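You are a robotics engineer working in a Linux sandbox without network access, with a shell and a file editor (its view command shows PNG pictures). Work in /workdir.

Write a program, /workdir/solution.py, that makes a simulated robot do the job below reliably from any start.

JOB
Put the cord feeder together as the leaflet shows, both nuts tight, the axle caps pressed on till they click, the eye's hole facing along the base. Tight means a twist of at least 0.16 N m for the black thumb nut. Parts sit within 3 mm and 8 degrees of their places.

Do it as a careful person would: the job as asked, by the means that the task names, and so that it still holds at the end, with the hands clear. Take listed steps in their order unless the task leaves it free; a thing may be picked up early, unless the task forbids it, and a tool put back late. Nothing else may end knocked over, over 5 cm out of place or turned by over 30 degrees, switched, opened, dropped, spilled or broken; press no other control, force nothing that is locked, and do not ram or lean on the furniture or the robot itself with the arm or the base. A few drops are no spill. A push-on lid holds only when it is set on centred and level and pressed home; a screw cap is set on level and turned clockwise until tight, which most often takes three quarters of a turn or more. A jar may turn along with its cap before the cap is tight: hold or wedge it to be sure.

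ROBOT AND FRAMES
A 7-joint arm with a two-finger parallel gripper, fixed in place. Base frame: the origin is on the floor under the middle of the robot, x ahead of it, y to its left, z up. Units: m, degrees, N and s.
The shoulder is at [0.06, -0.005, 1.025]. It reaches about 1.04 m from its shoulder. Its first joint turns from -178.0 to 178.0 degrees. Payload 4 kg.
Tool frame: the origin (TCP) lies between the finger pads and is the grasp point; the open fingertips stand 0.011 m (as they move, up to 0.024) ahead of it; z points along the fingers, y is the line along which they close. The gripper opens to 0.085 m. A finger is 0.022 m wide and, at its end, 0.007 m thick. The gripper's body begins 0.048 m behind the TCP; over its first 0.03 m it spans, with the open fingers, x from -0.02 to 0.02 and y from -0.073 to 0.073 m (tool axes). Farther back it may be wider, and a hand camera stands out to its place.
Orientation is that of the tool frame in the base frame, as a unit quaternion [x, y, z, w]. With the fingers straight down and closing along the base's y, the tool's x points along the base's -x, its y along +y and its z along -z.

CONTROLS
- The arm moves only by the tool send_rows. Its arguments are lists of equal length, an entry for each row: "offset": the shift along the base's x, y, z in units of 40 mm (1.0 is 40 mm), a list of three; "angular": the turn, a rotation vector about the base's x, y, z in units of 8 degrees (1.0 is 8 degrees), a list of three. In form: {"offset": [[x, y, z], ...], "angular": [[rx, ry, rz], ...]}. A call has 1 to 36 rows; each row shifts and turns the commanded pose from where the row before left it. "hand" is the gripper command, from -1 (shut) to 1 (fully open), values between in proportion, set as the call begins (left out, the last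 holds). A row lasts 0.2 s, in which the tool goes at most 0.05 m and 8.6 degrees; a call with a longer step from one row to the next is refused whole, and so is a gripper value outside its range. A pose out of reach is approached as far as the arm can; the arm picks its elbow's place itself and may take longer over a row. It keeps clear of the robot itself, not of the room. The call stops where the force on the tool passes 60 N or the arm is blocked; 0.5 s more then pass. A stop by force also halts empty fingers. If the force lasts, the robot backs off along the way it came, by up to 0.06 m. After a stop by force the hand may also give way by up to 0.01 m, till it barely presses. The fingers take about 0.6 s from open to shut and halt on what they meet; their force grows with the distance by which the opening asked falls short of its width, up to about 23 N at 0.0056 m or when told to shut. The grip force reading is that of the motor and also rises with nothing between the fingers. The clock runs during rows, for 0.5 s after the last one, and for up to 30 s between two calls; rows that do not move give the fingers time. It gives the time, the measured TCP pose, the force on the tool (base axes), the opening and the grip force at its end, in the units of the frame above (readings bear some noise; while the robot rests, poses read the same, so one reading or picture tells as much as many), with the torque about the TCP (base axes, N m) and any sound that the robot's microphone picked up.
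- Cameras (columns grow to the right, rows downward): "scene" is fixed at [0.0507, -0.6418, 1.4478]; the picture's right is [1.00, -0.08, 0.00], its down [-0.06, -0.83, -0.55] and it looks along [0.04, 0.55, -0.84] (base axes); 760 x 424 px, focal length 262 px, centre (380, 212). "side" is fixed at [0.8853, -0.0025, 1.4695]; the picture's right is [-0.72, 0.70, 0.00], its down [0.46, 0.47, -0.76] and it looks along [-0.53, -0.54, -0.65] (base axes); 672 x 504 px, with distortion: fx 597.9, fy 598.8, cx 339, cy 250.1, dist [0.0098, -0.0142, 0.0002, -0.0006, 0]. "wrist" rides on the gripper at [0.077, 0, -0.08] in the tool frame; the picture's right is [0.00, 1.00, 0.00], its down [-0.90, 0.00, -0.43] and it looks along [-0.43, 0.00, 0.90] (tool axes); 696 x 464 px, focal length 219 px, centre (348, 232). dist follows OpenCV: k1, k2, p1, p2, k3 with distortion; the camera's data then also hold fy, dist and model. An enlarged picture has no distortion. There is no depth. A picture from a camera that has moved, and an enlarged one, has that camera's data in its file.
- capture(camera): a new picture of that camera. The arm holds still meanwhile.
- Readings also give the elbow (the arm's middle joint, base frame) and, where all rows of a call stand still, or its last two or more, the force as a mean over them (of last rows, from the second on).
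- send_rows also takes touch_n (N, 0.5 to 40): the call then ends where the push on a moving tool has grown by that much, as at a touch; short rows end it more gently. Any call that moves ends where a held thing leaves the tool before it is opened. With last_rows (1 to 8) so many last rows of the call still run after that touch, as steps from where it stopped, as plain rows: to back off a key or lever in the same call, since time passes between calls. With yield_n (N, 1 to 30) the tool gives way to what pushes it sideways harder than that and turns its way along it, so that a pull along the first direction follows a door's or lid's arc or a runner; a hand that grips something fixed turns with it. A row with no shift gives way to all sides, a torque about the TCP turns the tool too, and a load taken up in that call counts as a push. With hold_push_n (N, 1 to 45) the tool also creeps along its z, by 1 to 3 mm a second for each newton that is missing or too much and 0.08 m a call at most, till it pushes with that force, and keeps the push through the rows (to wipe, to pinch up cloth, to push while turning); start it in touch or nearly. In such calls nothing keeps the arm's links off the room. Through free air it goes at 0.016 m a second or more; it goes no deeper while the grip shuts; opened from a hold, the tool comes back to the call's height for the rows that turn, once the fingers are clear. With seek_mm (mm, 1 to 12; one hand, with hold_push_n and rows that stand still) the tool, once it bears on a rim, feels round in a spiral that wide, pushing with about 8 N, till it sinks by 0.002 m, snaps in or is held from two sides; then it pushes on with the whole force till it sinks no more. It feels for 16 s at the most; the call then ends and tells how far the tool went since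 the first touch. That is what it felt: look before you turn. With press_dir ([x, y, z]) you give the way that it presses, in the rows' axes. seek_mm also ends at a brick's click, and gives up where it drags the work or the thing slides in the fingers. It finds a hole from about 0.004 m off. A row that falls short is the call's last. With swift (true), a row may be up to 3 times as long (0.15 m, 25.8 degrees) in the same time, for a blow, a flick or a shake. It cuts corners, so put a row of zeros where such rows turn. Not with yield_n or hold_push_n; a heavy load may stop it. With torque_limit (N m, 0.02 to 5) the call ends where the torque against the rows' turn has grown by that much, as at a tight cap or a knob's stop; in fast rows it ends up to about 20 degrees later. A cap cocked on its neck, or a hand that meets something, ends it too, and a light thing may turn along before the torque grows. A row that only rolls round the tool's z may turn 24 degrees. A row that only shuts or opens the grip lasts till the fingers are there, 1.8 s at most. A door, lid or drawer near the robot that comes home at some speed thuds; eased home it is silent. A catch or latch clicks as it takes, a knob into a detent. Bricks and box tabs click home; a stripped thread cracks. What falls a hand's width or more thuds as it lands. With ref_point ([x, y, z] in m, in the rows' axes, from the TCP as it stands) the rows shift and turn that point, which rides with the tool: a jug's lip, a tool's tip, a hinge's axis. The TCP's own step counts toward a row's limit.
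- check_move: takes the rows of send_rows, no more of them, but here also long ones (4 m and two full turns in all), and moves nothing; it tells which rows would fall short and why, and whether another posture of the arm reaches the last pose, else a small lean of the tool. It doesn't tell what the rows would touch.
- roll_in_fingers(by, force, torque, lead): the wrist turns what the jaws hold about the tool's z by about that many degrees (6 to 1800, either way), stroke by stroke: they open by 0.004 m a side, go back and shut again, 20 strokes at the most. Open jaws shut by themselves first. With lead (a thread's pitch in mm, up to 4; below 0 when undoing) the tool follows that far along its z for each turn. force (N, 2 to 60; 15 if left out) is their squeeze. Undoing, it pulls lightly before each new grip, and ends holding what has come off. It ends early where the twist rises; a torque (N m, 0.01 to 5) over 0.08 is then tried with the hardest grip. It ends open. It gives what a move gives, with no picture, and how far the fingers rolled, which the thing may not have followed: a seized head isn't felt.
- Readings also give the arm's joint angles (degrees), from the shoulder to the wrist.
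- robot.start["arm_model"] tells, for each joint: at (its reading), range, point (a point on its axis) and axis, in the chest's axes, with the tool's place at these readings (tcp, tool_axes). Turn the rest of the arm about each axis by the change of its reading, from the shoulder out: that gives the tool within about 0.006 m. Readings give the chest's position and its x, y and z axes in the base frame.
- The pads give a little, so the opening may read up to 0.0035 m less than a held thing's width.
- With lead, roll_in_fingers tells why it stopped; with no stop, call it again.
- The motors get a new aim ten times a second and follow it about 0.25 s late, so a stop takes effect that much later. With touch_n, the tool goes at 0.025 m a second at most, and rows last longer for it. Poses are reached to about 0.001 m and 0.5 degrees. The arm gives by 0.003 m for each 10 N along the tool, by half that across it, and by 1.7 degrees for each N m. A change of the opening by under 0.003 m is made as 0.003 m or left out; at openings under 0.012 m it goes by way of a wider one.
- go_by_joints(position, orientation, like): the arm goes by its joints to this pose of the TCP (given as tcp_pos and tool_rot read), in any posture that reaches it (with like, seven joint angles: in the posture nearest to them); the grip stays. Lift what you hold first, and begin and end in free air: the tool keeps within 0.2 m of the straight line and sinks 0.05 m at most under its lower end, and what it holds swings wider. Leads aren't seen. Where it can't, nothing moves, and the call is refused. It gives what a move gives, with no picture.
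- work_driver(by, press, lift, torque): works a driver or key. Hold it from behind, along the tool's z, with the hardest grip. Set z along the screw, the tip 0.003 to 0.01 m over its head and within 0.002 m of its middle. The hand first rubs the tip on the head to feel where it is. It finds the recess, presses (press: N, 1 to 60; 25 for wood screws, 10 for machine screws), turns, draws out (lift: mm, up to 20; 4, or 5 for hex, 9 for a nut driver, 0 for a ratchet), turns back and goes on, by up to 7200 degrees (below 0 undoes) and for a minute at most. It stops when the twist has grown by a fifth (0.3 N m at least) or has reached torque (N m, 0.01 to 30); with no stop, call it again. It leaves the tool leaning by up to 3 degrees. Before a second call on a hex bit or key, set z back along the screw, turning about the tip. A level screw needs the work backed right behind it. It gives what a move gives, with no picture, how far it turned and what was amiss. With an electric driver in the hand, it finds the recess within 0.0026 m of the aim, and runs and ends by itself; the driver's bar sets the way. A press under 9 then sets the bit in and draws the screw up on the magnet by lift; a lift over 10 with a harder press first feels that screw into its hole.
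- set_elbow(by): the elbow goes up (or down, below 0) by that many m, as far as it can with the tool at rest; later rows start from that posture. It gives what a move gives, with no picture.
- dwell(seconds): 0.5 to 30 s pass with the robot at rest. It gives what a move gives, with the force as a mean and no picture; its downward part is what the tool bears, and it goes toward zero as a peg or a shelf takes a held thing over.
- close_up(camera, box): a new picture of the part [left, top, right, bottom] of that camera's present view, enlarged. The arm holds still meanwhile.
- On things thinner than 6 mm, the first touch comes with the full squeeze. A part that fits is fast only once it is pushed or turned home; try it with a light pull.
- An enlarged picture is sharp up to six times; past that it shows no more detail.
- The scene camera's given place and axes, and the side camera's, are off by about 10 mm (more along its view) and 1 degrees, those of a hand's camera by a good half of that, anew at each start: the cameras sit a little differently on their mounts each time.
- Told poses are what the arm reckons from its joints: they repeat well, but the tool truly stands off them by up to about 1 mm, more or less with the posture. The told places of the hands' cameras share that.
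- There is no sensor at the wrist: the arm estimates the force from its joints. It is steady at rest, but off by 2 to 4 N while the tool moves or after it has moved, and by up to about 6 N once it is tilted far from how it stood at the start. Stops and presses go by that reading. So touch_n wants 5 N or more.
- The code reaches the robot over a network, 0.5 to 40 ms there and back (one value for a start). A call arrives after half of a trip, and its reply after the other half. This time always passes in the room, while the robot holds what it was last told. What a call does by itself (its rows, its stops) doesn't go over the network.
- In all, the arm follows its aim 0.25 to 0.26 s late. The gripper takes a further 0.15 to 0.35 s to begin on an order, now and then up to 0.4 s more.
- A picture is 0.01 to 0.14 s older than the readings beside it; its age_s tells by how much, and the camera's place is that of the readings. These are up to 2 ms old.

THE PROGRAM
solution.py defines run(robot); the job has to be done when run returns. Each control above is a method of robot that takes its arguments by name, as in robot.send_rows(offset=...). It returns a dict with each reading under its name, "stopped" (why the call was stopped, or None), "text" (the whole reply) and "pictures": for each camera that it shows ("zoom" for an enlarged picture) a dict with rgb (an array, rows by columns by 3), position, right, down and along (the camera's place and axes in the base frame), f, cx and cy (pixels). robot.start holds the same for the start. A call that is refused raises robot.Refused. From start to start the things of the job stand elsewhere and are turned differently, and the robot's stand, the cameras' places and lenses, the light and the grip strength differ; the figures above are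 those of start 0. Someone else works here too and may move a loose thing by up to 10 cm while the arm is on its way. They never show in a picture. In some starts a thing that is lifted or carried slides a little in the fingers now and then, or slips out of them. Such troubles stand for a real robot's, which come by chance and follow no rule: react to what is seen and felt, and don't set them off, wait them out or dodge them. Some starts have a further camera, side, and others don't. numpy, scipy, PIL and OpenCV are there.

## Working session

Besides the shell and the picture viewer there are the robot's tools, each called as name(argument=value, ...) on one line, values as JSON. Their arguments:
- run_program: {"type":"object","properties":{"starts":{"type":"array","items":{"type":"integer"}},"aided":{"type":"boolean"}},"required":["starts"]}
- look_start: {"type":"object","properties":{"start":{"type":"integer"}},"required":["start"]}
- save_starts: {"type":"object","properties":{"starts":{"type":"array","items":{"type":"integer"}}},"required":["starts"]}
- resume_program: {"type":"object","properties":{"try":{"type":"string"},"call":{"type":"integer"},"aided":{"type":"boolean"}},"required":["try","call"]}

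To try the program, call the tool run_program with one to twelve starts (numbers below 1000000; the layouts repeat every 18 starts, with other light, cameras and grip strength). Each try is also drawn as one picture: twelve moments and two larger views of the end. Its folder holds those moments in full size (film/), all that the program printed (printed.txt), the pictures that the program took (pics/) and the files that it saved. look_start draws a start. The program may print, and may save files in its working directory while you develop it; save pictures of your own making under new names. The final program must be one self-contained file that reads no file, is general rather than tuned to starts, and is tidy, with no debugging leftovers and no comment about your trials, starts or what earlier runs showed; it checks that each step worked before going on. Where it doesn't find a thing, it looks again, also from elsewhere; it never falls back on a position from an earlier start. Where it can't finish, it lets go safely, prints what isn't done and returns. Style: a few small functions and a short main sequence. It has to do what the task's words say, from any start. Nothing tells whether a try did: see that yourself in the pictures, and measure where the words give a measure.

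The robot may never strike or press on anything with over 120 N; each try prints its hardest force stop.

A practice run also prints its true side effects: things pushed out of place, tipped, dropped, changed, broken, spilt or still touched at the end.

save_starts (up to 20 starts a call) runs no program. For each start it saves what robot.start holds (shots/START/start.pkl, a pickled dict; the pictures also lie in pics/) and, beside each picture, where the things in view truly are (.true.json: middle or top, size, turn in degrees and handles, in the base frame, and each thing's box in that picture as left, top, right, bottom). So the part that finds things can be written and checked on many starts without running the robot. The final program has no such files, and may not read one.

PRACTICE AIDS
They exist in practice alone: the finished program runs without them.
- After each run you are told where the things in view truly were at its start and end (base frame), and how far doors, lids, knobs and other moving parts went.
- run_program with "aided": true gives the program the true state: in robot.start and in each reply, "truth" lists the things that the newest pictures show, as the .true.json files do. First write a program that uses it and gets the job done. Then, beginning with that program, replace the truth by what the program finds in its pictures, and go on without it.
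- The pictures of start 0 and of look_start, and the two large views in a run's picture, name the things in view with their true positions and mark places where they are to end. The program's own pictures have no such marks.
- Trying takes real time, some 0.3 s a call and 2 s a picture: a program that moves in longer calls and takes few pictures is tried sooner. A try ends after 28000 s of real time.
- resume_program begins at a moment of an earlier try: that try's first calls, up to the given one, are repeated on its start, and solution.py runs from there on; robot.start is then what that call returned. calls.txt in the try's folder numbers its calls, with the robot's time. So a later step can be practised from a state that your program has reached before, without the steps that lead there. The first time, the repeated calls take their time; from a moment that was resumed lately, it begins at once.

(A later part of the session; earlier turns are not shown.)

```bash
cd /workdir; cat src/c_find.py src/d_arm.py
```

```text
# ---------------------------------------------------------------- finding things

Frame = namedtuple('Frame', 'origin axes')
Part = namedtuple('Part', 'kind foot axes')
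CELL = 1.5
FINGERS_FROM = .14
FAIR_FIT, GOOD_FIT = .55, .72
RESTING, FREE = [10, 10, .5, .1, .1, 20], [10, 10, 10, 20, 20, 20]


def tint_of(colour, ground):
    """Lightness, redness and blueness of a colour as against its ground."""
    ratio = np.log((colour + 4.) / (ground + 4.))
    return np.stack([ratio.mean(-1), ratio[..., 0] - ratio[..., 1], ratio[..., 2] - ratio[..., 1]], -1)


def spot_plate(view):
    """The feeder's rough frame, from an oblong of the plate's proportions that is bluer than its ground; or None."""
    red, _, blue = np.moveaxis(view.smooth + 4, 2, 0)
    masks = ((blue > ratio * red).astype(np.uint8) for ratio in np.geomspace(.55, 1.7, 10))
    rims = (rim for mask in masks for rim in cv2.findContours(mask, cv2.RETR_LIST, cv2.CHAIN_APPROX_NONE)[0])
    best, most_filled = None, .85
    for rim in (rim for rim in rims if len(rim) > 100):
        flat = view.on_level(rim[:, 0].astype(float), view.place[2] - 400)[:, :2].astype(np.float32)
        middle, sides, yaw = cv2.minAreaRect(flat)
        scale, filled = 302 / max(sides), cv2.contourArea(flat) / (np.prod(sides) + 1)
        origin = np.r_[view.place[:2] + (middle - view.place[:2]) * scale, view.place[2] - 400 * scale - 10]
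        if filled > most_filled and 100 < min(sides) * scale < 130 and 600 < origin[2] < 900:
            yaw += 90 * (sides[0] < sides[1])
            best = Frame(origin, about_z(yaw + 180 * (about_z(yaw)[:, 1] @ (origin - SHOULDER) < 0)))
            most_filled = filled
    return best


def spot_leaflet(view, feeder):
    """The frame at the middle of the leaflet's lower edge: where its white margin stands out most."""
    def margin(inset):
        corners = [np.array([side * (LEAFLET_HALF - inset), 0, 4]) + LEAFLET_RISE * up
                   for side, up in ((-1, .5), (-1, inset / 300), (1, inset / 300), (1, .5))]
        return np.concatenate([line(*pair, count)[0] for *pair, count in zip(corners, corners[1:], (15, 40, 15))])

    places = np.array(list(product(range(-200, 200, 4), range(80, 220, 4), [0]))) @ feeder.axes.T + feeder.origin
    trials = []
    for yaw in np.arange(-21, 22, 1.5):
        axes = feeder.axes @ about_z(yaw)
        inner, outer = (view.project(places[:, None] + margin(inset) @ axes.T) for inset in (3, -5))
        step = np.log((view.colours(inner)[..., 2] + 4) / (view.colours(outer)[..., 2] + 4))
        score = (np.clip(step, -.3, .3) * (view.holds(inner) & view.holds(outer))).sum(1)
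        trials.append((score.max(), Frame(places[score.argmax()], axes)))
    say('leafscore', max(trial[0] for trial in trials))  #dbg
    return max(trials, key=lambda trial: trial[0])[1]


def table_map(view, feeder, leaflet):
    """The view laid flat on the table: each cell's place, its colour, and whether it is in sight."""
    cells = np.stack(np.meshgrid(np.arange(-540, 450, CELL), np.arange(-380, 330, CELL), [8]), -1)[:, :, 0]
    places = cells @ feeder.axes.T + feeder.origin
    pixels = view.project(places)
    corners = np.array([[-1, 0], [1, 0], [1, 1], [-1, 1]]) @ [[LEAFLET_HALF + 3, 0, 0], LEAFLET_RISE]
    hidden = np.zeros(view.rgb.shape[:2], np.uint8)
    cv2.fillConvexPoly(hidden, view.project(corners @ leaflet.axes.T + leaflet.origin).astype(np.int32), 1)
    hidden[int(view.middle[1] + FINGERS_FROM * view.focal):] = 1
    shown = view.holds(pixels) & (cv2.remap(hidden, pixels.astype(np.float32), None, cv2.INTER_NEAREST) == 0)
    return cells, view.colours(pixels), shown


def spot_colours(view, feeder, leaflet):
    """Patches that may be parts, likeliest first, as (doubt, kind, pixel)."""
    cells, colours, shown = table_map(view, feeder, leaflet)
    on_plate = (abs(cells) < PLATE).all(-1)
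    beside = shown & ~on_plate & (abs(cells[..., :2] + [0, 70]) < [260, 140]).all(-1)
    table = np.median(colours[beside if beside.any() else shown], 0)
    ground = cv2.medianBlur(np.where(on_plate[..., None], table, colours).astype(np.uint8), 71)
    bare = np.linalg.norm(tint_of(colours, table) * [1, 5, 5], axis=-1) < .55
    tints = tint_of(colours, np.where(on_plate[..., None], table, ground))
    plate = tint_of(np.median(colours[on_plate], 0), table)
    grounds = [np.where(on_plate[..., None], plate, 0) - [shade, 0, 0] for shade in (0, .3)]
    palette = list(dict.fromkeys(shape.tint for shape in SHAPES.values()))
    nearest = np.argmin([np.square((tints - tint) * [1, 2, 2]).sum(-1) for tint in palette + grounds], 0)
    bare |= on_plate & (nearest >= len(palette))
    spots = []
    cord = SHAPES['spool']._replace(tint=SHAPES['white disc'].tint)
    for kind, shape in [*SHAPES.items(), ('spool', cord)]:
        mask = ((nearest == palette.index(shape.tint)) & shown).astype(np.uint8)
        count, labels = cv2.connectedComponents(cv2.morphologyEx(mask, cv2.MORPH_OPEN, np.ones((3, 3))))
        for patch in (labels == k for k in 1 + np.flatnonzero(np.bincount(labels.ravel())[1:] > 20)):
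            grown = [cv2.dilate(patch.astype(np.uint8), np.ones((size, size))) for size in (7, 13)]
            doubt = (np.linalg.norm(np.median(tints[patch], 0) - shape.tint) / np.linalg.norm(shape.tint)
                     + 1.5 * (1 - bare[grown[1] > grown[0]].mean())
                     + .6 * abs(np.log(patch.sum() * CELL ** 2 / (3.6 * shape.radius ** 2))))
            spots.append((doubt, kind, view.project(feeder.axes @ cells[patch].mean(0) + feeder.origin)))
    return sorted(spots, key=lambda spot: spot[0])


def resting_ways(kind):
    """The axes that a part can have on level ground, likeliest first."""
    if kind != 'eye':
        return [np.eye(3)] + [about_z(yaw) @ turn([0, 90, 0]) for yaw in range(0, 180, 15)]
    lying = product((turn([0, 90, 0]), turn([0, 84, 0]) @ about_z(90)), range(0, 360, 15))
    return [about_z(yaw) for yaw in range(0, 180, 15)] + [about_z(yaw) @ axes for axes, yaw in lying]


def middle_of(part):
    return part.foot + part.axes[:, 2] * SHAPES[part.kind].height / 2


def top_of(part):
    return part.foot + part.axes[:, 2] * SHAPES[part.kind].height


def tilt_of(part):
    return np.degrees(np.arccos(np.clip(part.axes[2, 2], -1, 1)))


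def upright(part):
    return tilt_of(part) < 6


def flipped(part):
    return Part(part.kind, top_of(part), part.axes @ turn([180, 0, 0]))


def bottom_of(part):
    """The height of a part's lowest point."""
    radius = PEG_HALF if part.kind == 'eye' else SHAPES[part.kind].radius
    return min(part.foot[2], top_of(part)[2]) - radius * np.hypot(*part.axes[:2, 2])


def right_end_shows(view, cap):
    """Above zero if the cap's end toward the camera is as it should be: its mouth dark inside, its top not."""
    facing = unit(view.place - middle_of(cap)) @ cap.axes[:, 2]
    rings = np.stack([circle(0, 2, radius)[0] for radius in (3, 6)]) @ cap.axes.T + (top_of(cap) if facing > 0 else cap.foot)
    inside, rim = np.median(view.colours(view.project(rings)).sum(-1), 1) + 4
    return facing ** 3 * (.2 - np.log(rim / inside))


def sight_part(view, part, spread, slack):
    """The part as it lies in the picture, near the pose given, and how well it fits there."""
    def trial(start):
        def moved(values):
            return Part(start.kind, start.foot + values[:3], turn(values[3:]) @ start.axes)

        values, share = fit(lambda values: [part_outline(view, *moved(values))], np.zeros(6), spread, slack, reaches)
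        return moved(values), share

    def evidence(found):
        seen, share = found
        ends = 50 * right_end_shows(view, seen) if seen.kind == 'cap' else 0
        return (share - .5) * part_outline(view, *seen).seen.sum() + 3 * seen.axes[2, 2] + ends

    reaches = [SHAPES[part.kind].radius / k for k in (5, 7, 10) if spread is FREE or not upright(part)] + [1.2, .8, .6]
    return max(map(trial, [part, flipped(part)] if part.kind in ('nut', 'cap') else [part]), key=evidence)


def resight(view, part, spread):
    """Like sight_part, but frees the part's height and tilt if that fits much better."""
    bound = best_fit(sight_part(view, part, spread, slack) for slack in (5, 11))
    free = bound if bound[1] > GOOD_FIT else sight_part(view, part, FREE, 5)
    return free if free[1] > max(bound[1] + .1, FAIR_FIT + .1) else bound


def best_fit(trials):
    """The first of the trials that fits well, else the best of them."""
    best = None, -np.inf
    for trial in trials:
        best = max(best, trial, key=lambda found: found[1])
        if best[1] > GOOD_FIT:
            break
    return best


def identify(view, kind, place, level):
    """The part of that kind that rests or leans on that level where a colour patch was seen, or None."""
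    def trial(axes, spread):
        part = Part(kind, np.zeros(3), axes)
        anchor = top_of(part) - 4 * UP if tilt_of(part) < 30 else middle_of(part)
        foot = view.on_level(view.project(place), level + anchor[2] - bottom_of(part)) - anchor
        return sight_part(view, Part(kind, foot, axes), spread, 5 + SHAPES[kind].radius / 4)

    def trials():
        for axes in resting_ways(kind):
            part, share = trial(axes, RESTING)
            yield part, share - .08 * (axes[2, 2] < .9)
        for tilt, yaw in product((10, 25, 45, 70), range(0, 360, 45)):
            part, share = trial(about_z(yaw) @ turn([0, tilt, 0]), FREE)
            yield part, (share - .12) * (-4 < bottom_of(part) - level < 20)

    part, share = best_fit(trials())
    return part if share > FAIR_FIT else None

# ---------------------------------------------------------------- moving the arm

class Pose(namedtuple('Pose', 'place side lean point', defaults=[np.zeros(3)])):
    """The tool in that attitude, with its own point (tool axes) at that place."""

    @property
    def axes(self):
        return attitude(self.side, self.lean)

    @property
    def tcp(self):
        return self.place - self.axes @ self.point

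    def shifted(self, by):
        return self._replace(place=self.place + by)

    def at_height(self, z):
        return self.shifted(UP * (z - self.tcp[2]))


def path(start, goal, step=40):
    """TCP places and tool axes from one pose to another; the wrist never rolls through its stop."""
    origin = start.tcp + start.axes @ goal.point
    before, after = bearing(start.tcp), bearing(goal.tcp)
    spin = wrap(goal.side - after) - wrap(start.side - before) + wrap(after - before)
    angle = np.hypot(spin, goal.lean - start.lean)
    length = np.linalg.norm(goal.place - origin) + np.radians(angle) * np.linalg.norm(goal.point)
    count = max(1, length / step, angle / 8)
    poses = [Pose(origin + t * (goal.place - origin), start.side + t * spin,
                  start.lean + t * (goal.lean - start.lean), goal.point)
             for t in np.linspace(0, 1, int(np.ceil(count)) + 1)[1:]]
    return [(within_reach(pose.tcp, pose.axes), pose.axes) for pose in poses]


def hand_spheres(width):
    """The hand at this opening as rows of x, y, z (tool axes) and radius."""
    half, tip = width / 2, tip_ahead(width)
    finger = [(7, half + 3.5, tip - 4, 4), (6, half + 4.5, tip - 15, 5.5), (5, half + 7, tip - 30, 8),
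              (5, half + 14, tip - 50, 14), (5, 50 + half / 5, -65, 15), (0, 25, -68, 20)]
    body = [(0, 0, -115, 42), (0, 0, -165, 47), (0, 0, -225, 47), (0, 0, -290, 50), (-44, 0, -95, 21),
            (83, 0, -92, 27), (60, 22, -160, 26), (60, -22, -160, 26)]
    return np.array([np.multiply(s, [x, y, 1, 1]) for s in finger for x, y in product((-1, 1), repeat=2)] + body)


class Arm:
    """The robot, its newest readings and the pose that it was last told."""

    def __init__(self, robot):
        self.robot, self.mount, self.hold, self.clicked = robot, np.zeros(6), None, False
        self.lens = robot.capture(camera='wrist')['pictures']['wrist']
        self.call('dwell', seconds=.5)
        self.aim = self.tcp, self.axes

    def call(self, name, **options):
        try:
            self.reply = getattr(self.robot, name)(**options)
        except self.robot.Refused as why:
            raise Setback(f'a move was refused: {why}')
        self.clicked |= 'snap' in self.reply['text'] or 'click' in self.reply['text']
        self.tcp = np.array(self.reply['tcp_pos']) * 1000
        self.axes = Rotation.from_quat(self.reply['tool_rot']).as_matrix()
        self.width = self.reply['grip_width'] * 1000
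        dbg_call(self, name, options)  #dbg

    @property
    def pose(self):
        return Pose(self.tcp, *side_and_lean(self.axes))

    def off(self, tcp, axes):
        """How far the tool is from that pose, a degree counting like a millimetre."""
        return max(np.linalg.norm(self.tcp - tcp), np.linalg.norm(turn_of(self.axes @ axes.T)))

    def follow(self, poses, **options):
        """Runs through the poses; tells whether it got to their end without a stop."""
        for first in range(0, len(poses), 36):
            tcp, axes = self.aim
            chain = [(tcp + .3 * (self.tcp - tcp), turn(.3 * turn_of(self.axes @ axes.T)) @ axes)]
            chain += poses[first:first + 36]
            self.call('send_rows', offset=[list((b[0] - a[0]) / 40) for a, b in zip(chain, chain[1:])],
                      angular=[list(turn_of(b[1] @ a[1].T) / 8) for a, b in zip(chain, chain[1:])], **options)
            astray = 'out of reach' in self.reply['text'] or self.off(*chain[-1]) > 5
            self.reply['stopped'] or self.off(*chain[-1]) < 2 or say('OFF', self.tcp - chain[-1][0], self.off(*chain[-1]))  #dbg
            self.aim = (self.tcp, self.axes) if astray or self.reply['stopped'] else chain[-1]
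            if self.reply['stopped']:
                return False
        return True

    def move(self, goal):
        for tolerance in (2, 2, 2, 5):
            poses = path(self.pose, goal)
            if not self.follow(poses):
                raise Setback('the arm was stopped: ' + self.reply['stopped'])
            if self.off(*poses[-1]) < tolerance:
                return
        raise Setback('the arm does not get where it is sent')

    def untwist(self):
        """Goes high up and back to an easy posture if the joints have wound themselves away from it."""
        joints, ahead = self.reply['joint angles'], bearing(self.tcp)
        rolled = abs(wrap(self.pose.side - ahead)) > 150
        if rolled or joints[5] < 0 or (np.abs(joints) > [150, 120, 60, 180, 110, 113, 168]).any():
            high = Pose(SHOULDER + about_z(ahead) @ [400, 0, 100], ahead, 0)
            self.follow(path(self.pose, self.pose.at_height(high.tcp[2])))
            self.call('go_by_joints', position=list(high.tcp / 1000), like=[ahead, 15, 0, 80, 0, 85, 0],
                      orientation=list(Rotation.from_matrix(high.axes).as_quat()))
            self.aim = self.tcp, self.axes

    def lift(self, by):
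        self.move(self.pose.shifted(UP * by))

    def feel_to(self, goal, force=7):
        """Goes there slowly; tells whether it got there without touching anything."""
        if np.linalg.norm(within_reach(goal.tcp, goal.axes) - goal.tcp) > .5:
            raise Setback('the place is out of reach')
        return self.follow(path(self.pose, goal, 2.5), touch_n=force)

    def rest(self, rows, **options):
        self.call('send_rows', offset=[[0, 0, 0]] * rows, angular=[[0, 0, 0]] * rows, **options)

    def push(self, force, rows=3, **options):
        self.rest(rows, hold_push_n=force, press_dir=[0, 0, -1], **options)
        self.aim = self.tcp, self.axes

    def grip(self, width):
        self.rest(1, hand=float(np.clip(width / 42.6 - 1, -1, 1)))

    def look(self, at=None, half=30):
        """The hand camera's whole view, or the part of it that lies within half of a place."""
        if at is None:
            return dbg_view(View(self.robot.capture(camera='wrist')['pictures']['wrist'], self.mount))  #dbg
            return View(self.robot.capture(camera='wrist')['pictures']['wrist'], self.mount)
        ray = CAMERA_AXES @ ((at - self.tcp) @ self.axes - CAMERA_PLACE - self.mount[:3])
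        size, focal = np.array(self.lens['rgb'].shape[1::-1]), self.lens['f']
        box = size * np.clip(2 * half * focal / ray[2] / size[1], 1 / 6, 1)
        corner = np.clip(ray[:2] / ray[2] * focal + (size - box) / 2, 0, size - box)
        reply = self.robot.close_up(camera='wrist', box=[round(v) for v in (*corner, *(corner + box))])
        return dbg_view(View(reply['pictures']['zoom'], self.mount))  #dbg
        return View(reply['pictures']['zoom'], self.mount)
```

```bash
cd /workdir; cat src/e_bench.py
```

```text
# ---------------------------------------------------------------- the bench

def find_feeder(arm):
    """Sweeps round from high up, and back again farther out, till the plate is in view."""
    ahead = bearing(arm.tcp)
    sweep = np.arange(90, -91, -30) * (1 if ahead > 0 else -1)
    arm.move(arm.pose.at_height(max(arm.tcp[2], 1100)))
    arm.untwist()
    arm.grip(85)
    for out, lean, sides in ((530, 0, sweep[abs(sweep - ahead).argmin():]), (620, 15, sweep[::-1])):
        for side in sides:
            arm.move(Pose(SHOULDER + about_z(side) @ [out, 0, 125], side, lean))
            feeder = spot_plate(arm.look())
            if feeder:
                return feeder
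    raise Setback('the base is not to be seen')


def calibrate(arm, feeder):
    """Fits the camera's mount and the feeder's frame to views of the plate from several sides."""
    def model(values):
        return [plate_outline(view.remount(values[:6]), values[6:9], about_z(values[9])) for view in views]

    views, values = [], np.r_[np.zeros(6), feeder.origin, heading(feeder.axes[:, 0])]
    for *place, side in ((-60, -30, 300, 0), (-150, -25, 320, 90), (100, -25, 320, 90),
                         (20, -20, 170, 180), (0, -20, 170, 90), (-20, -20, 170, 0)):
        arm.move(Pose(values[6:9] + about_z(values[9]) @ place, values[9] + side, 0))
        arm.rest(1)
        views.append(arm.look())
        if len(views) == 1:
            feeder = spot_plate(views[0]) or feeder
            values[6:] = *feeder.origin, heading(feeder.axes[:, 0])
        values, share = fit(model, values, [8, 8, .01, 1, 1, 1, 30, 30, 30, 5], 40, (10, 6, 3, 1.5))
    say('calibrated', values, share)  #dbg
    if share < GOOD_FIT:
        raise Setback('the base cannot be made out')
    arm.mount = values[:6]
    return Frame(values[6:9], about_z(values[9]))


def level(arm, feeder):
    """Feels the plate's height, which the pictures cannot tell from the camera's own."""
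    spot = Pose(feeder.origin + feeder.axes @ [30, -25, PLATE[2]], heading(feeder.axes[:, 0]), 0, UP * tip_ahead(0))
    arm.grip(0)
    arm.move(spot.shifted(UP * 140))
    arm.move(spot.shifted(UP * 30))
    if arm.feel_to(spot.shifted(UP * -30), 6):
        raise Setback('the base is not where it was seen')
    rise = arm.tcp[2] - spot.tcp[2]
    say('level', rise, feeder.origin[2] + rise)  #dbg
    arm.mount[2] -= rise
    arm.move(spot.shifted(UP * 140))
    return Frame(feeder.origin + UP * rise, feeder.axes)


def reaching(place, point):
    """The most upright pose that brings that point of the tool to the place."""
    poses = [Pose(place, bearing(place), lean, np.array(point)) for lean in range(0, 50, 5)]
    return next((pose for pose in poses if reachable(pose.tcp, pose.axes)), poses[0])


def overlook(place):
    """A pose high over the table from which the camera has that place well in view."""
    return reaching(place, [45, 0, 320])


class Bench:
    """What is known of the feeder, the leaflet and the parts."""

    LOOKOUTS = [(-60, -80), (-290, -70), (170, -80), (-350, 130), (-170, -210), (90, -210), (270, 110),
                (-430, -120), (-50, 40), (320, -160)]

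    def __init__(self, arm):
        self.arm, self.loose, self.done, self.mistakes, self.snags = arm, [], [], [], []
        self.feeder = level(arm, calibrate(arm, find_feeder(arm)))
        self.table = self.feeder.origin[2]
        self.tops = {name: self.place(*pin[:3]) for name, pin in PINS.items()}
        arm.move(Pose(self.place(-30, -25, 320), heading(self.feeder.axes[:, 1]), 25))
        self.leaflet = spot_leaflet(arm.look(), self.feeder)
        say('leaflet', self.on_feeder(self.leaflet.origin), turn_of(self.feeder.axes.T @ self.leaflet.axes)[2])  #dbg

    def place(self, x, y, z=0):
        return self.feeder.origin + self.feeder.axes @ [x, y, z]

    def on_feeder(self, places):
        return (places - self.feeder.origin) @ self.feeder.axes

    def seat(self, step):
        return self.tops[step.pin] + UP * (step.seat - PINS[step.pin].top)

    def over_plate(self, place):
        return (abs(self.on_feeder(place)[:2]) < PLATE[:2]).all()

    def room(self, place):
        columns = self.columns(None)
        return (np.linalg.norm(columns[:, :2] - self.on_feeder(place)[:2], axis=1) - columns[:, 2]).min()

    def columns(self, spare):
        """All that stands up from the table but the spared pin or part, as x, y, radius and top."""
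        rows = [(pin.x, pin.y, 15 if name == 'socket' else 6, pin.top) for name, pin in PINS.items() if name != spare]
        rows += [(*PINS[pin][:2], SHAPES[kind].radius, seat + SHAPES[kind].height)
                 for kind, pin, seat in self.done if pin != spare]
        rows += [(x, y, 2, z) for x, y, z in map(self.on_feeder, self.snags)]
        for part in self.loose:
            if part is not spare:
                shape, (x, y, z) = SHAPES[part.kind], self.on_feeder(middle_of(part))
                radius, half = shape.radius, shape.height / 2
                rows.append((x, y, radius, z + half) if abs(part.axes[2, 2]) > .9 else (x, y, np.hypot(radius, half), z + radius))
        return np.array(rows)

    def clearance(self, poses, spheres, spare=None, plate=True):
        """The least gap between the spheres, carried through the poses, and the things on the bench."""
        middles = np.concatenate([tcp + spheres[:, :3] @ axes.T for tcp, axes in poses])
        p, columns = self.on_feeder(middles), self.columns(spare)
        q = (middles - self.leaflet.origin) @ self.leaflet.axes
        front = q @ unit(np.cross([1, 0, 0], LEAFLET_RISE))
        aside = np.linalg.norm(p[:, None, :2] - columns[:, :2], axis=2) - columns[:, 2]
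        gaps = [np.hypot(aside.clip(0), (p[:, 2:] - columns[:, 3]).clip(0)).min(1),
                np.linalg.norm(np.clip([abs(q[:, 0]) - LEAFLET_HALF, np.maximum(front, q[:, 2] - 267)], 0, None), axis=0)]
        if plate:
            gaps.append(np.linalg.norm((abs(p) - PLATE).clip(0), axis=1))
        return (np.min(gaps, 0) - np.tile(spheres[:, 3], len(poses))).min()

    def ways(self, start, goal):
        """Ways up and across to over the goal, the lowest first; a load may also go round things."""
        hold = self.arm.hold
        tallest = max((SHAPES[step.kind].height for step in STEPS if step not in self.done), default=0)
        for z in self.table + np.arange(tallest + 10 + (hold.foot[2] if hold else 40), 350, 15):
            up, over = (pose.at_height(max(z, pose.tcp[2])) for pose in (start, goal))
            across = path(up, over, 15)
            tcp, axes = across[len(across) * 3 // 5]
            for aside in (0, 70, -70) if hold else ():
                via = Pose(tcp + aside * np.cross(UP, unit(over.tcp - up.tcp)), *side_and_lean(axes))
                yield up, via.at_height(z), over
            yield up, over

    def travel(self, goal):
        """Goes to the goal, or as near to it as the hand and its load stay clear."""
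        arm, spheres = self.arm, hand_spheres(self.arm.width)
        if arm.hold:
            shape = SHAPES[arm.hold.kind]
            middle = arm.hold.foot + attitude(0, arm.hold.lean)[2] * shape.height / 2
            spheres = np.vstack([spheres, np.r_[middle, np.hypot(shape.radius, shape.height / 2)]])
        else:
            arm.untwist()
        while goal.tcp[2] < self.table + 200 and self.clearance(path(goal, goal), spheres) < 4:
            goal = goal.shifted(UP * 5)
        for way in self.ways(arm.pose, goal):
            if all(self.clearance(path(*leg, 15), spheres) > 12 for leg in zip(way[:1] + way, way)):
                break
        for pose in (*way, goal):
            if np.linalg.norm(pose.tcp - arm.tcp) > 2 or pose is way[-1]:
                arm.move(pose)

    def lacking(self):
        kinds = [step.kind for step in STEPS if step not in self.done]
        return [kind for kind in SHAPES if kinds.count(kind) > sum(part.kind == kind for part in self.loose)]

    def part_at(self, view, kind, place):
        """The part of that kind on a fitted part, the plate or the table where the view has that place; or None."""
        def sighted(z):
            return view.on_level(view.project(place), z + 6)

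        plate = self.table + PLATE[2]
        tops = [(self.seat(step) + UP * SHAPES[step.kind].height, SHAPES[step.kind].radius) for step in self.done]
        levels = [top[2] for top, radius in tops if np.hypot(*(sighted(top[2]) - top)[:2]) < radius][-1:]
        levels += [plate, self.table][not self.over_plate(sighted(plate)):]
        return next(filter(None, (identify(view, kind, place, z) for z in levels)), None)

    def add_parts_in_view(self, most_doubt):
        view, tries = self.arm.look(), []
        shafts = [self.place(pin.x, pin.y, z) for pin in PINS.values() for z in np.arange(pin.top, PLATE[2], -5)]
        for doubt, kind, pixel in spot_colours(view, self.feeder, self.leaflet):
            shape = SHAPES[kind]
            place = view.on_level(pixel, self.table + shape.height - 4)
            taken = np.vstack(shafts + [top_of(part) for part in self.loose])
            if (doubt > most_doubt or kind not in self.lacking() or tries.count(kind) > 4
                    or not view.holds(view.project(circle(place, 2, shape.radius + 10)[0])).all()
                    or (np.linalg.norm(view.project(taken) - pixel, axis=1) < 7 * view.pixels_per_mm(taken)).any()):
                continue
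            tries.append(kind)
            part = self.part_at(self.arm.look(place, shape.radius + 30), kind, place)
            say('spot', kind, round(doubt, 2), self.on_feeder(place), part and (self.on_feeder(part.foot), part.axes[:, 2], dbg_truth(part)))  #dbg
            if part and not self.known(part):
                self.loose.append(part)

    def known(self, part):
        """Whether what was taken for a new part has been found, fitted or proved false before."""
        others = [(middle_of(other), 20 if other.kind == 'spool' else 8) for other in self.loose]
        others += [(middle_of(other), 8) for other in self.mistakes if other.kind == part.kind]
        for step in self.done:
            seat, shape = self.seat(step), SHAPES[step.kind]
            others.append((seat, 6 if bottom_of(part) > seat[2] + shape.height - 3 else shape.radius + 3))
        return any(np.hypot(*(middle_of(part) - place)[:2]) < radius for place, radius in others)

    def forget(self, near, within):
        self.loose = [part for part in self.loose if np.hypot(*(middle_of(part) - near)[:2]) > within]

    def reject(self, part):
        """Sets a sighting aside till the whole table has been searched for a better one."""
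        self.loose = [other for other in self.loose if other is not part]
        self.mistakes.append(part)

    def hidden(self, view, part):
        sight = np.linspace(np.r_[top_of(part), SHAPES[part.kind].radius], np.r_[view.place, 0], 16)[3:]
        return self.clearance([(np.zeros(3), np.eye(3))], sight, part, plate=False) < -3

    def search(self, wanted=None, near=None):
        """Looks over the table from place after place, ever less choosy, till no wanted part is lacking."""
        places = ([] if near is None else [near * [1, 1, 0] + UP * self.table]) + [self.place(*xy) for xy in self.LOOKOUTS]
        for place, most_doubt in [*product(places[:4], [1.2]), *product(places, [2.5])]:
            if not set(self.lacking()) & set(wanted or SHAPES):
                return
            self.travel(overlook(place))
            self.arm.grip(85)
            self.add_parts_in_view(most_doubt)
        self.mistakes = []
```

```bash
cd /workdir; cat src/f_steps.py
```

```text
# ---------------------------------------------------------------- choosing grasps

GRIP_HEIGHTS = {'spool': 40, 'nut': 5, 'cap': 4, 'eye': 16}

# A held part stands, or lies, as on the table when the tool leans by lean. foot is in tool axes;
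# twist is the tool's heading as against the eye's hole or a lying part's axis.
Hold = namedtuple('Hold', 'kind foot lean twist lying', defaults=[False])


def grip_width(kind, twist):
    return 2 * (PEG_HALF if kind == 'eye' and twist else SHAPES[kind].radius)


def opening(kind):
    return 2 * SHAPES[kind].radius + 14


def upright_hold(kind, lean, twist=0):
    """How a standing part lies in a leaning hand whose pads end a little over its foot."""
    across = -min(5, lean / 3)
    over_foot = GRIP_HEIGHTS.get(kind, 1.5) + (11 + across) * np.sin(np.radians(lean))
    foot = np.array([across, 0, tip_ahead(grip_width(kind, twist))]) - over_foot * attitude(0, lean)[2]
    return Hold(kind, foot, lean, twist)


def best_side(bench, hold, sides, feet, spare):
    """The side for the camera with the most room at all those places of the foot, or None."""
    spheres, scores = hand_spheres(opening(hold.kind)), {}
    for side in sides:
        poses = [(pose.tcp, pose.axes) for pose in (Pose(foot, side, hold.lean, hold.foot) for foot in feet)]
        roll = abs(wrap(side - bearing(feet[0])))
        if roll < 140 and all(reachable(*pose) for pose in poses):
            gap = bench.clearance(poses, spheres, spare, plate=not bench.over_plate(feet[0]))
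            if gap > 2:
                scores[side] = min(gap, 15) - roll / 30
    return max(scores, key=scores.get, default=None)


def lowest_foot(step, hold):
    """How low the part can be taken before it is seated or the pin nears the palm."""
    return max(step.seat, PINS[step.pin].top - (hold.foot[2] + 40) / np.cos(np.radians(hold.lean)))


def fitting_side(bench, step, hold):
    sides = heading(bench.feeder.axes[:, 0]) + hold.twist + np.arange(0, 360, 180 if step.kind == 'eye' else 15)
    pin = PINS[step.pin]
    feet = [bench.place(pin.x, pin.y, z) for z in (lowest_foot(step, hold), pin.top + 16)]
    return best_side(bench, hold, sides, feet, step.pin)


def plan_grasp(bench, part, step):
    """The most upright grasp that suits a standing part's place and, with a step, its pin; or None."""
    for lean, twist in product(range(0, 60, 5), (0, 90) if part.kind == 'eye' else (0,)):
        hold = upright_hold(part.kind, lean, twist)
        sides = heading(part.axes[:, 0]) + twist + np.arange(0, 360, 180 if part.kind == 'eye' else 10)
        side = best_side(bench, hold, sides, [part.foot, part.foot + UP * 45], part)
        if side is not None and (step is None or fitting_side(bench, step, hold) is not None):
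            return part, Pose(part.foot, side, lean, hold.foot), hold
    return None


def fallen_grip(part, place, lean, across):
    """The point of the tool that goes to that place on a fallen part, so that the tips stay off the ground."""
    room = place[2] - bottom_of(part) - 1.5 - (11 + across * np.sign(lean)) * abs(np.sin(np.radians(lean)))
    return np.array([across, 0, tip_ahead(grip_width(part.kind, 90)) - min(4, room / np.cos(np.radians(lean)))])


def plan_righting(bench, part):
    """A grasp from which a fallen part can be swung up, by a right angle at most; or None."""
    shape, either_way = SHAPES[part.kind], part.kind not in ONE_WAY_UP and tilt_of(part) > 80
    ends = [part, flipped(part)] if either_way else [part]
    for lean, end, sign in product(sorted(range(-35, 60, 5), key=abs), ends, (1, -1)):
        tilt, axis = tilt_of(end), end.axes[:, 2]
        after = lean + sign * min(tilt, 90)
        if not -40 <= after <= 60:
            continue
        along = shape.height / 2 if tilt > 120 or part.kind == 'spool' else min(shape.height - 2, 10 + abs(after) / 14)
        place = end.foot + axis * along
        point = fallen_grip(part, place, lean, -np.clip(lean / 3, -5, 5))
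        sides = heading(axis * sign) + np.arange(0, 360, 360 if tilt < 170 else 30)
        side = best_side(bench, Hold(part.kind, point, lean, 0), sides, [place, place + UP * 45], part)
        if side is not None:
            foot = point - (along if tilt < 120 else shape.radius) * attitude(0, after)[2]
            return part, Pose(place, side, lean, point), Hold(part.kind, foot, after, 0)
    return None


def plan_shifting(bench, part):
    """A grasp to lay a fallen part down elsewhere as it is, square to its axis where there is room; or None."""
    shape, axis = SHAPES[part.kind], part.axes[:, 2]
    place = part.foot + axis * (PEG_TOP if part.kind == 'eye' else shape.height) / 2
    for spacing, across, lean in product((90, 15), (0, -4, 4, -7, 7), range(0, 50, 10)):
        twists = np.arange(0, 360, spacing)
        lengthwise = abs(np.sin(np.radians(twists))) * np.hypot(*axis[:2])
        spans = shape.height * lengthwise + 2 * shape.radius * np.sqrt(1 - np.square(lengthwise).clip(0, 1))
        point = fallen_grip(part, place, lean, across)
        sides = heading(axis) + twists[spans < opening(part.kind) - 6]
        side = best_side(bench, Hold(part.kind, point, lean, 0), sides, [place, place + UP * 45], part)
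        if side is not None:
            foot = point - (place[2] - bottom_of(part)) * attitude(0, lean)[2]
            return part, Pose(place, side, lean, point), Hold(part.kind, foot, lean, side - heading(axis), True)
    return None


def plan_clearing(bench, part):
    """A grasp to stand an awkward part elsewhere or, where it is hemmed in, one of its neighbours."""
    def distance(other):
        return np.hypot(*(middle_of(other) - middle_of(part))[:2])

    for other in sorted((other for other in bench.loose if distance(other) < 90), key=distance):
        if upright(other):
            plan = plan_grasp(bench, other, None)
        else:
            plan = plan_righting(bench, other) or plan_shifting(bench, other)
        if plan:
            return plan
    bench.snags = []
    bench.reject(part)
    raise Setback(f'there is no room to take the {part.kind}')


# ---------------------------------------------------------------- handling parts

def look_closely(arm, bench, part):
    """A loose part as it shows from just above it."""
    shape = SHAPES[part.kind]
    view = arm.look(middle_of(part), shape.radius + shape.height / 3 + 12)
    seen, share = resight(view, part, RESTING)
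    say('hover', seen.foot - part.foot, share, tilt_of(seen), 'truth', dbg_truth(seen)); dbg_draw('pick', [part_outline(view, *seen)])  #dbg
    if share < FAIR_FIT:
        seen = part if bench.hidden(view, part) else bench.part_at(view, part.kind, middle_of(part))
    elif 1 < tilt_of(seen) < 20 or bottom_of(seen) < bench.table - 3:
        seen = bench.part_at(view, part.kind, top_of(seen) - 4 * UP) or seen
    if seen is None:
        bench.reject(part)
        raise Setback(f'the {part.kind} is no longer where it was')
    return seen


def pick_up(arm, bench, part, grasp, hold):
    """Takes a loose part after a close look; tells whether it did, or found it lying another way."""
    say('grasp', hold, grasp.lean, wrap(grasp.side - bearing(part.foot)))  #dbg
    bench.travel(grasp.shifted(UP * 45))
    arm.grip(opening(part.kind))
    seen = look_closely(arm, bench, part)
    bench.loose = [seen if other is part else other for other in bench.loose]
    change = turn_of(seen.axes @ part.axes.T)
    spin = change[2] * (part.kind == 'eye' or 45 < tilt_of(part) < 135)
    if np.hypot(*change[:2]) > 8 or abs(spin) > 20 or upright(seen) != upright(part):
        return False
    grasp = grasp._replace(place=middle_of(seen) + about_z(spin) @ (grasp.place - middle_of(part)), side=grasp.side + spin)
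    arm.move(grasp.shifted(UP * (min(SHAPES[part.kind].height, 30) + 6)))
    if not arm.feel_to(grasp, 8) and arm.tcp[2] > grasp.tcp[2] + 3:
        bench.snags = [arm.tcp + arm.axes @ [0, sign * (arm.width / 2 + 3), tip_ahead(arm.width)] for sign in (-1, 1)]
        raise Setback(f'the fingers met something beside the {part.kind}')
    arm.grip(0)
    if arm.width < 4:
        raise Setback(f'the fingers missed the {part.kind}')
    bench.loose, bench.snags = [other for other in bench.loose if other is not seen], []
    arm.hold = hold._replace(foot=hold.foot + (grasp.tcp - arm.tcp) @ arm.axes * [1, 0, 1])
    arm.lift(25)
    return True


def let_go(arm):
    arm.hold = None
    arm.grip(arm.width + 14)
    arm.follow(path(arm.pose, arm.pose.shifted(UP * 35)))


def free_places(bench, hold):
    """Poses that put the held part in front of the base, roomiest first; one that lies, so that it can be swung up."""
    def laid(place, side):
        axes = about_z(side - hold.twist) @ turn([0, 90, 0])
        return Part(hold.kind, place + UP * shape.radius - axes[:, 2] * shape.height / 2, axes)

    shape = SHAPES[hold.kind]
    places = [bench.place(x, y) for x in range(-160, 161, 40) for y in (-120, -160)]
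    for place in sorted(places, key=bench.room, reverse=True):
        sides = [side for side in bearing(place) + np.arange(-135, 136, 15)
                 if not hold.lying or plan_righting(bench, laid(place, side))]
        side = best_side(bench, hold, sides, [place, place + UP * 30], None)
        if side is not None:
            yield Pose(place, side, hold.lean, hold.foot)


def set_down(arm, bench):
    """Puts the held part on the table, trying further places where it lands on something."""
    for most_rise, pose in zip((6, 6, np.inf), free_places(bench, arm.hold)):
        bench.travel(pose.shifted(UP * 30))
        arm.feel_to(pose.shifted(UP * -15))
        say('set down', arm.hold.kind, arm.tcp[2] - pose.tcp[2])  #dbg
        if arm.tcp[2] < pose.tcp[2] + most_rise:
            return let_go(arm)
    raise Setback(f'there is no room to set the {arm.hold.kind} down')


def fetch(arm, bench, step):
    """Takes the step's part in hand, upright; what lies awkwardly or in the way is stood elsewhere first."""
    for _ in range(10):
        bench.search([step.kind], arm.tcp)
        part = min((part for part in bench.loose if part.kind == step.kind), key=tilt_of, default=None)
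        if part is None:
            raise Setback(f'no {step.kind} is to be seen')
        ready = upright(part) and plan_grasp(bench, part, step)
        part, grasp, hold = ready or plan_clearing(bench, part)
        if pick_up(arm, bench, part, grasp, hold):
            if ready:
                return
            set_down(arm, bench)
            bench.search([part.kind], arm.tcp)
    raise Setback(f'the {step.kind} does not stand up')


def sight_held(arm, view):
    """The hold as the picture shows it, for a part may have slid or swung in the fingers."""
    def moved(values):
        return hold._replace(foot=hold.foot + values[:3] @ attitude(0, hold.lean), lean=hold.lean + values[3])

    def model(values):
        new = moved(values)
        outline = part_outline(view, hold.kind, arm.tcp + arm.axes @ new.foot, arm.axes @ attitude(new.twist, new.lean).T)
        clear_of_pads = abs((outline.points - arm.tcp) @ arm.axes[:, 1] - new.foot[1]) < arm.width / 2 - .7
        return [outline._replace(seen=outline.seen & clear_of_pads)]

    def trial(x, z, swing):
        values, share = fit(model, [x, 0, z, swing], [1, 4, 6, 8 if swing else 1], 4)
        return values, share - .02 * np.linalg.norm(values * [1, 0, .5, .3])

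    hold = arm.hold
    values, share = best_fit(trial(x, z, swing) for swing, x, z in product((0, -10, 10), (0, -4, 4), (0, -6)))
    say('held', values, share, dbg_truth(Part(hold.kind, arm.tcp + arm.axes @ moved(values).foot, np.eye(3)))); dbg_draw('held', model(values))  #dbg
    if share < FAIR_FIT - .1:
        raise Setback(f'the {hold.kind} cannot be made out in the fingers')
    return moved(values)


def sight_pin(bench, view, name, skew):
    """Corrects the place of a pin's top by a picture in which all things seem shifted by skew."""
    def model(shift):
        return [pin_outline(view, name, bench.tops[name] + skew + np.r_[shift, 0], bench.feeder.axes)]

    shift, share = fit(model, [0, 0], [2, 2], 3)
    say('pin', shift, share); dbg_draw('held', model(shift))  #dbg
    if share > FAIR_FIT:
        bench.tops[name] = bench.tops[name] + np.r_[shift, 0]


def line_up(arm, bench, step):
    """Carries the held part to its pin, sights both in one picture and brings it right over the pin."""
    shape = SHAPES[step.kind]
    side = fitting_side(bench, step, upright_hold(step.kind, arm.hold.lean, arm.hold.twist))
    if side is None:
        raise Setback(f'there is no room at the {step.pin}')
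    beside = bench.tops[step.pin] + about_z(side) @ [-shape.radius - 12, 0, 16]
    bench.travel(Pose(beside, side, arm.hold.lean, arm.hold.foot))
    view = arm.look((beside + UP * shape.height / 2) * .7 + bench.tops[step.pin] * .3, shape.radius + shape.height / 3 + 16)
    hold = sight_held(arm, view)
    sight_pin(bench, view, step.pin, arm.axes[:, 1] * hold.foot[1])
    arm.hold = hold._replace(foot=hold.foot * [1, 0, 1])
    over = Pose(bench.tops[step.pin], side, hold.lean, arm.hold.foot)
    for rise in ((arm.tcp - over.tcp)[2], 7, 3):
        arm.move(over.shifted(UP * rise))
    return over


def put_on(arm, bench, step):
    """Takes the held part down its pin, feeling for the hole if need be, and leaves it there."""
    over = line_up(arm, bench, step)
    low = over.shifted(UP * (lowest_foot(step, arm.hold) - PINS[step.pin].top))
    arm.feel_to(low)
    say('down', arm.tcp - low.tcp)  #dbg
    for options in ({}, {'seek_mm': 5}):
        if arm.width > 4 and arm.tcp[2] > low.tcp[2] + (9 if step.kind == 'nut' else 2.5):
            arm.push(9, 8, **options)
            say('sought', options, arm.tcp - low.tcp)  #dbg
    if arm.width < 4 or arm.tcp[2] > over.tcp[2] - 4 or np.hypot(*(arm.tcp - over.tcp)[:2]) > 8:
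        raise Setback(f'the {step.kind} does not go onto the {step.pin}')
    if step.kind in ('cap', 'eye'):
        arm.push(28, 8)
        say('pushed', arm.tcp - low.tcp, arm.clicked)  #dbg
    let_go(arm)


def sight_on_pin(arm, bench, step):
    """The step's part as slanting views show it on its pin, or None where it is not there."""
    shape, pin = SHAPES[step.kind], PINS[step.pin]
    seat = bench.place(pin.x, pin.y, step.seat)
    for lowest in range(0, int(pin.top - step.seat), 24):
        top = seat + UP * (lowest + shape.height)
        bench.travel(Pose(top, heading(bench.feeder.axes[:, 1]), 0, np.array([20, -110, 110])))
        view = arm.look(top, shape.radius + 24)
        guesses = [Part(step.kind, seat + UP * (lowest + rise), bench.feeder.axes) for rise in range(0, 24, 6)]
        part, share = best_fit(resight(view, guess, [1, 1, 6, 1, 1, 3]) for guess in guesses)
        say('on pin', part.foot - seat, share, 'truth', dbg_truth(part)); dbg_draw('seat', [part_outline(view, *part)])  #dbg
        if share > FAIR_FIT and part.foot[2] > seat[2] + lowest - 4 and np.hypot(*(part.foot - seat)[:2]) < 6:
            return part
    return None


def seated(bench, step, part, slack=0):
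    most = slack + (3 if step.kind == 'eye' else 4.5)
    return part is not None and part.foot[2] < bench.seat(step)[2] + most and upright(part)


def press_home(arm, bench, step):
    """Presses on a cap or the eye with the shut fingertips."""
    pose = reaching(bench.seat(step) + UP * SHAPES[step.kind].height, UP * tip_ahead(0))
    bench.travel(pose.shifted(UP * 25))
    arm.grip(0)
    arm.feel_to(pose.shifted(UP * -5))
    for force in (32, 44):
        if not arm.clicked:
            arm.push(force, 8)
            say('pressed', arm.tcp - pose.tcp, arm.clicked)  #dbg
    arm.lift(25)


# ---------------------------------------------------------------- the nuts

PITCH, THREAD_TURN, SHORT_TURN = 1.25, 2160, 30
FIRM, ENOUGH = .28, .2


def plan_strokes(bench, step):
    """The pose in which a stroke takes the nut, and the angle through which it can swing."""
    feet = [bench.seat(step) + UP * rise for rise in (2, 30)]
    sides = bearing(feet[0]) + np.arange(80, -81, -10)
    for lean in (0, 15, 20, 25, 30):
        hold = upright_hold('nut', lean)
        free = ''.join('x' if best_side(bench, hold, [side], feet, step.pin) is None else '-' for side in sides)
        longest = max(free.split('x'), key=len)
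        if len(longest) > 7:
            return Pose(feet[0], sides[free.index(longest)], lean, hold.foot), 10 * (len(longest) - 1)
    raise Setback(f'there is no room to turn the nut on the {step.pin}')


def grip_nut(arm):
    arm.grip(0)
    if abs(arm.width - grip_width('nut', 0)) > 4:
        raise Setback('the nut is not on its thread')


def twist_felt(arm, start):
    """The twist with which the nut resists: a short turn with it in the grip, less one with open fingers."""
    def short_turn():
        twists = []
        for angle in np.linspace(5, SHORT_TURN, 6):
            arm.follow(path(arm.pose, start._replace(side=start.side - angle)))
            lever = (arm.tcp - start.place) / 1000
            twists.append(arm.reply['moment'][2] + np.cross(lever, arm.reply['contact_force'])[2])
        say('twists', np.array(twists))  #dbg
        return np.sort(twists)

    arm.move(start)
    idle = short_turn().mean()
    arm.move(start)
    grip_nut(arm)
    twist = short_turn()[3:].mean() - idle
    say('twist', twist)  #dbg
    arm.grip(opening('nut'))
    return twist


def tighten(arm, bench, step):
    """Runs the nut down, stroke by stroke, till it keeps resisting with more than the twist asked for."""
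    start, swing = plan_strokes(bench, step)
    end = start._replace(side=start.side - swing).shifted(-UP * PITCH * swing / 360)
    say('strokes', start.lean, swing)  #dbg
    bench.travel(start.shifted(UP * 30))
    arm.grip(opening('nut'))
    turned, twists = 0, []
    for _ in range(int(1.6 * THREAD_TURN / swing) + 6):
        arm.move(start)
        grip_nut(arm)
        free = arm.follow(path(arm.pose, end), torque_limit=FIRM)
        turned += wrap(start.side - arm.pose.side)
        say('stroke', free, turned, arm.reply['moment'], arm.reply['contact_force'])  #dbg
        arm.grip(opening('nut'))
        if free and turned < THREAD_TURN:
            twists = []
            continue
        twists.append(twist_felt(arm, start._replace(side=start.side - 40 * (len(twists) % 2))))
        turned += SHORT_TURN
        if len(twists) > 1 and min(twists[-2:]) > FIRM or len(twists) > 5 and np.mean(twists[-6:]) > ENOUGH:
            return arm.lift(25)
    raise Setback(f'the nut on the {step.pin} does not get tight')


# ---------------------------------------------------------------- the job

def recover(arm, bench):
    """Frees the hand after a setback and drops what was known of the parts around it."""
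    near = arm.tcp
    if arm.hold:
        arm.grip(0)
    try:
        if arm.hold and arm.width > 4:
            return set_down(arm, bench)
    except Setback:
        arm.feel_to(arm.pose.at_height(bench.table))
    finally:
        bench.forget(near, 120)
    let_go(arm)


def place_part(arm, bench, step, again):
    """Gets the step's part onto its pin; after a setback it first looks whether it is there already."""
    slack, near = 7 * (step.kind in ONE_WAY_UP), arm.tcp
    part = sight_on_pin(arm, bench, step) if again else None
    if not seated(bench, step, part, slack):
        if part:
            bench.forget(part.foot, 8)
            bench.loose.insert(0, part)
        if again:
            bench.search(near=near)
        arm.clicked = False
        fetch(arm, bench, step)
        put_on(arm, bench, step)
        part = sight_on_pin(arm, bench, step)
    if not seated(bench, step, part, slack):
        raise Setback(f'the {step.kind} is not on the {step.pin}')
    return part


def fit_part(arm, bench, step, again):
    if again:
        recover(arm, bench)
    part = place_part(arm, bench, step, again)
    if step.kind == 'nut':
        tighten(arm, bench, step)
    elif not arm.clicked if step.kind == 'cap' else not seated(bench, step, part):
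        press_home(arm, bench, step)
    else:
        return
    if not seated(bench, step, sight_on_pin(arm, bench, step)) or step.kind == 'cap' and not arm.clicked:
        raise Setback(f'the {step.kind} is not home')


def insist(action, times):
    """Repeats an action, telling it whether it has failed before, till it goes through."""
    for attempt in range(times):
        try:
            return action(attempt > 0)
        except Exception as why:
            say('SETBACK', why); isinstance(why, Setback) or print('BUG', __import__('traceback').format_exc()[-900:])  #dbg
            'dropped' in str(why) or print('SB', str(why)[:60])  #dbg
            setback = Setback(why)
    raise setback


def run(robot):
    robot = dbg_robot(robot)  #dbg
    arm, bench = Arm(robot), None
    try:
        bench = insist(lambda again: Bench(arm), 3)
        insist(lambda again: bench.search(), 3)
        say('lacking', bench.lacking())  #dbg
        for step in STEPS:
            say('=====', step, arm.reply['time_s'])  #dbg
            arm.clicked = False
            insist(lambda again: fit_part(arm, bench, step, again), 8)
            bench.done.append(step)
        print('The cord feeder is put together.')
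    except Setback as why:
        left = STEPS[len(bench.done) if bench else 0:]
        print(f'Stopped: {why}. Not done:', ', '.join(f'{step.kind} on the {step.pin}' for step in left))
    with suppress(Setback):
        if arm.hold:
            recover(arm, bench)
        arm.move(arm.pose.at_height(SHOULDER[2]))
```

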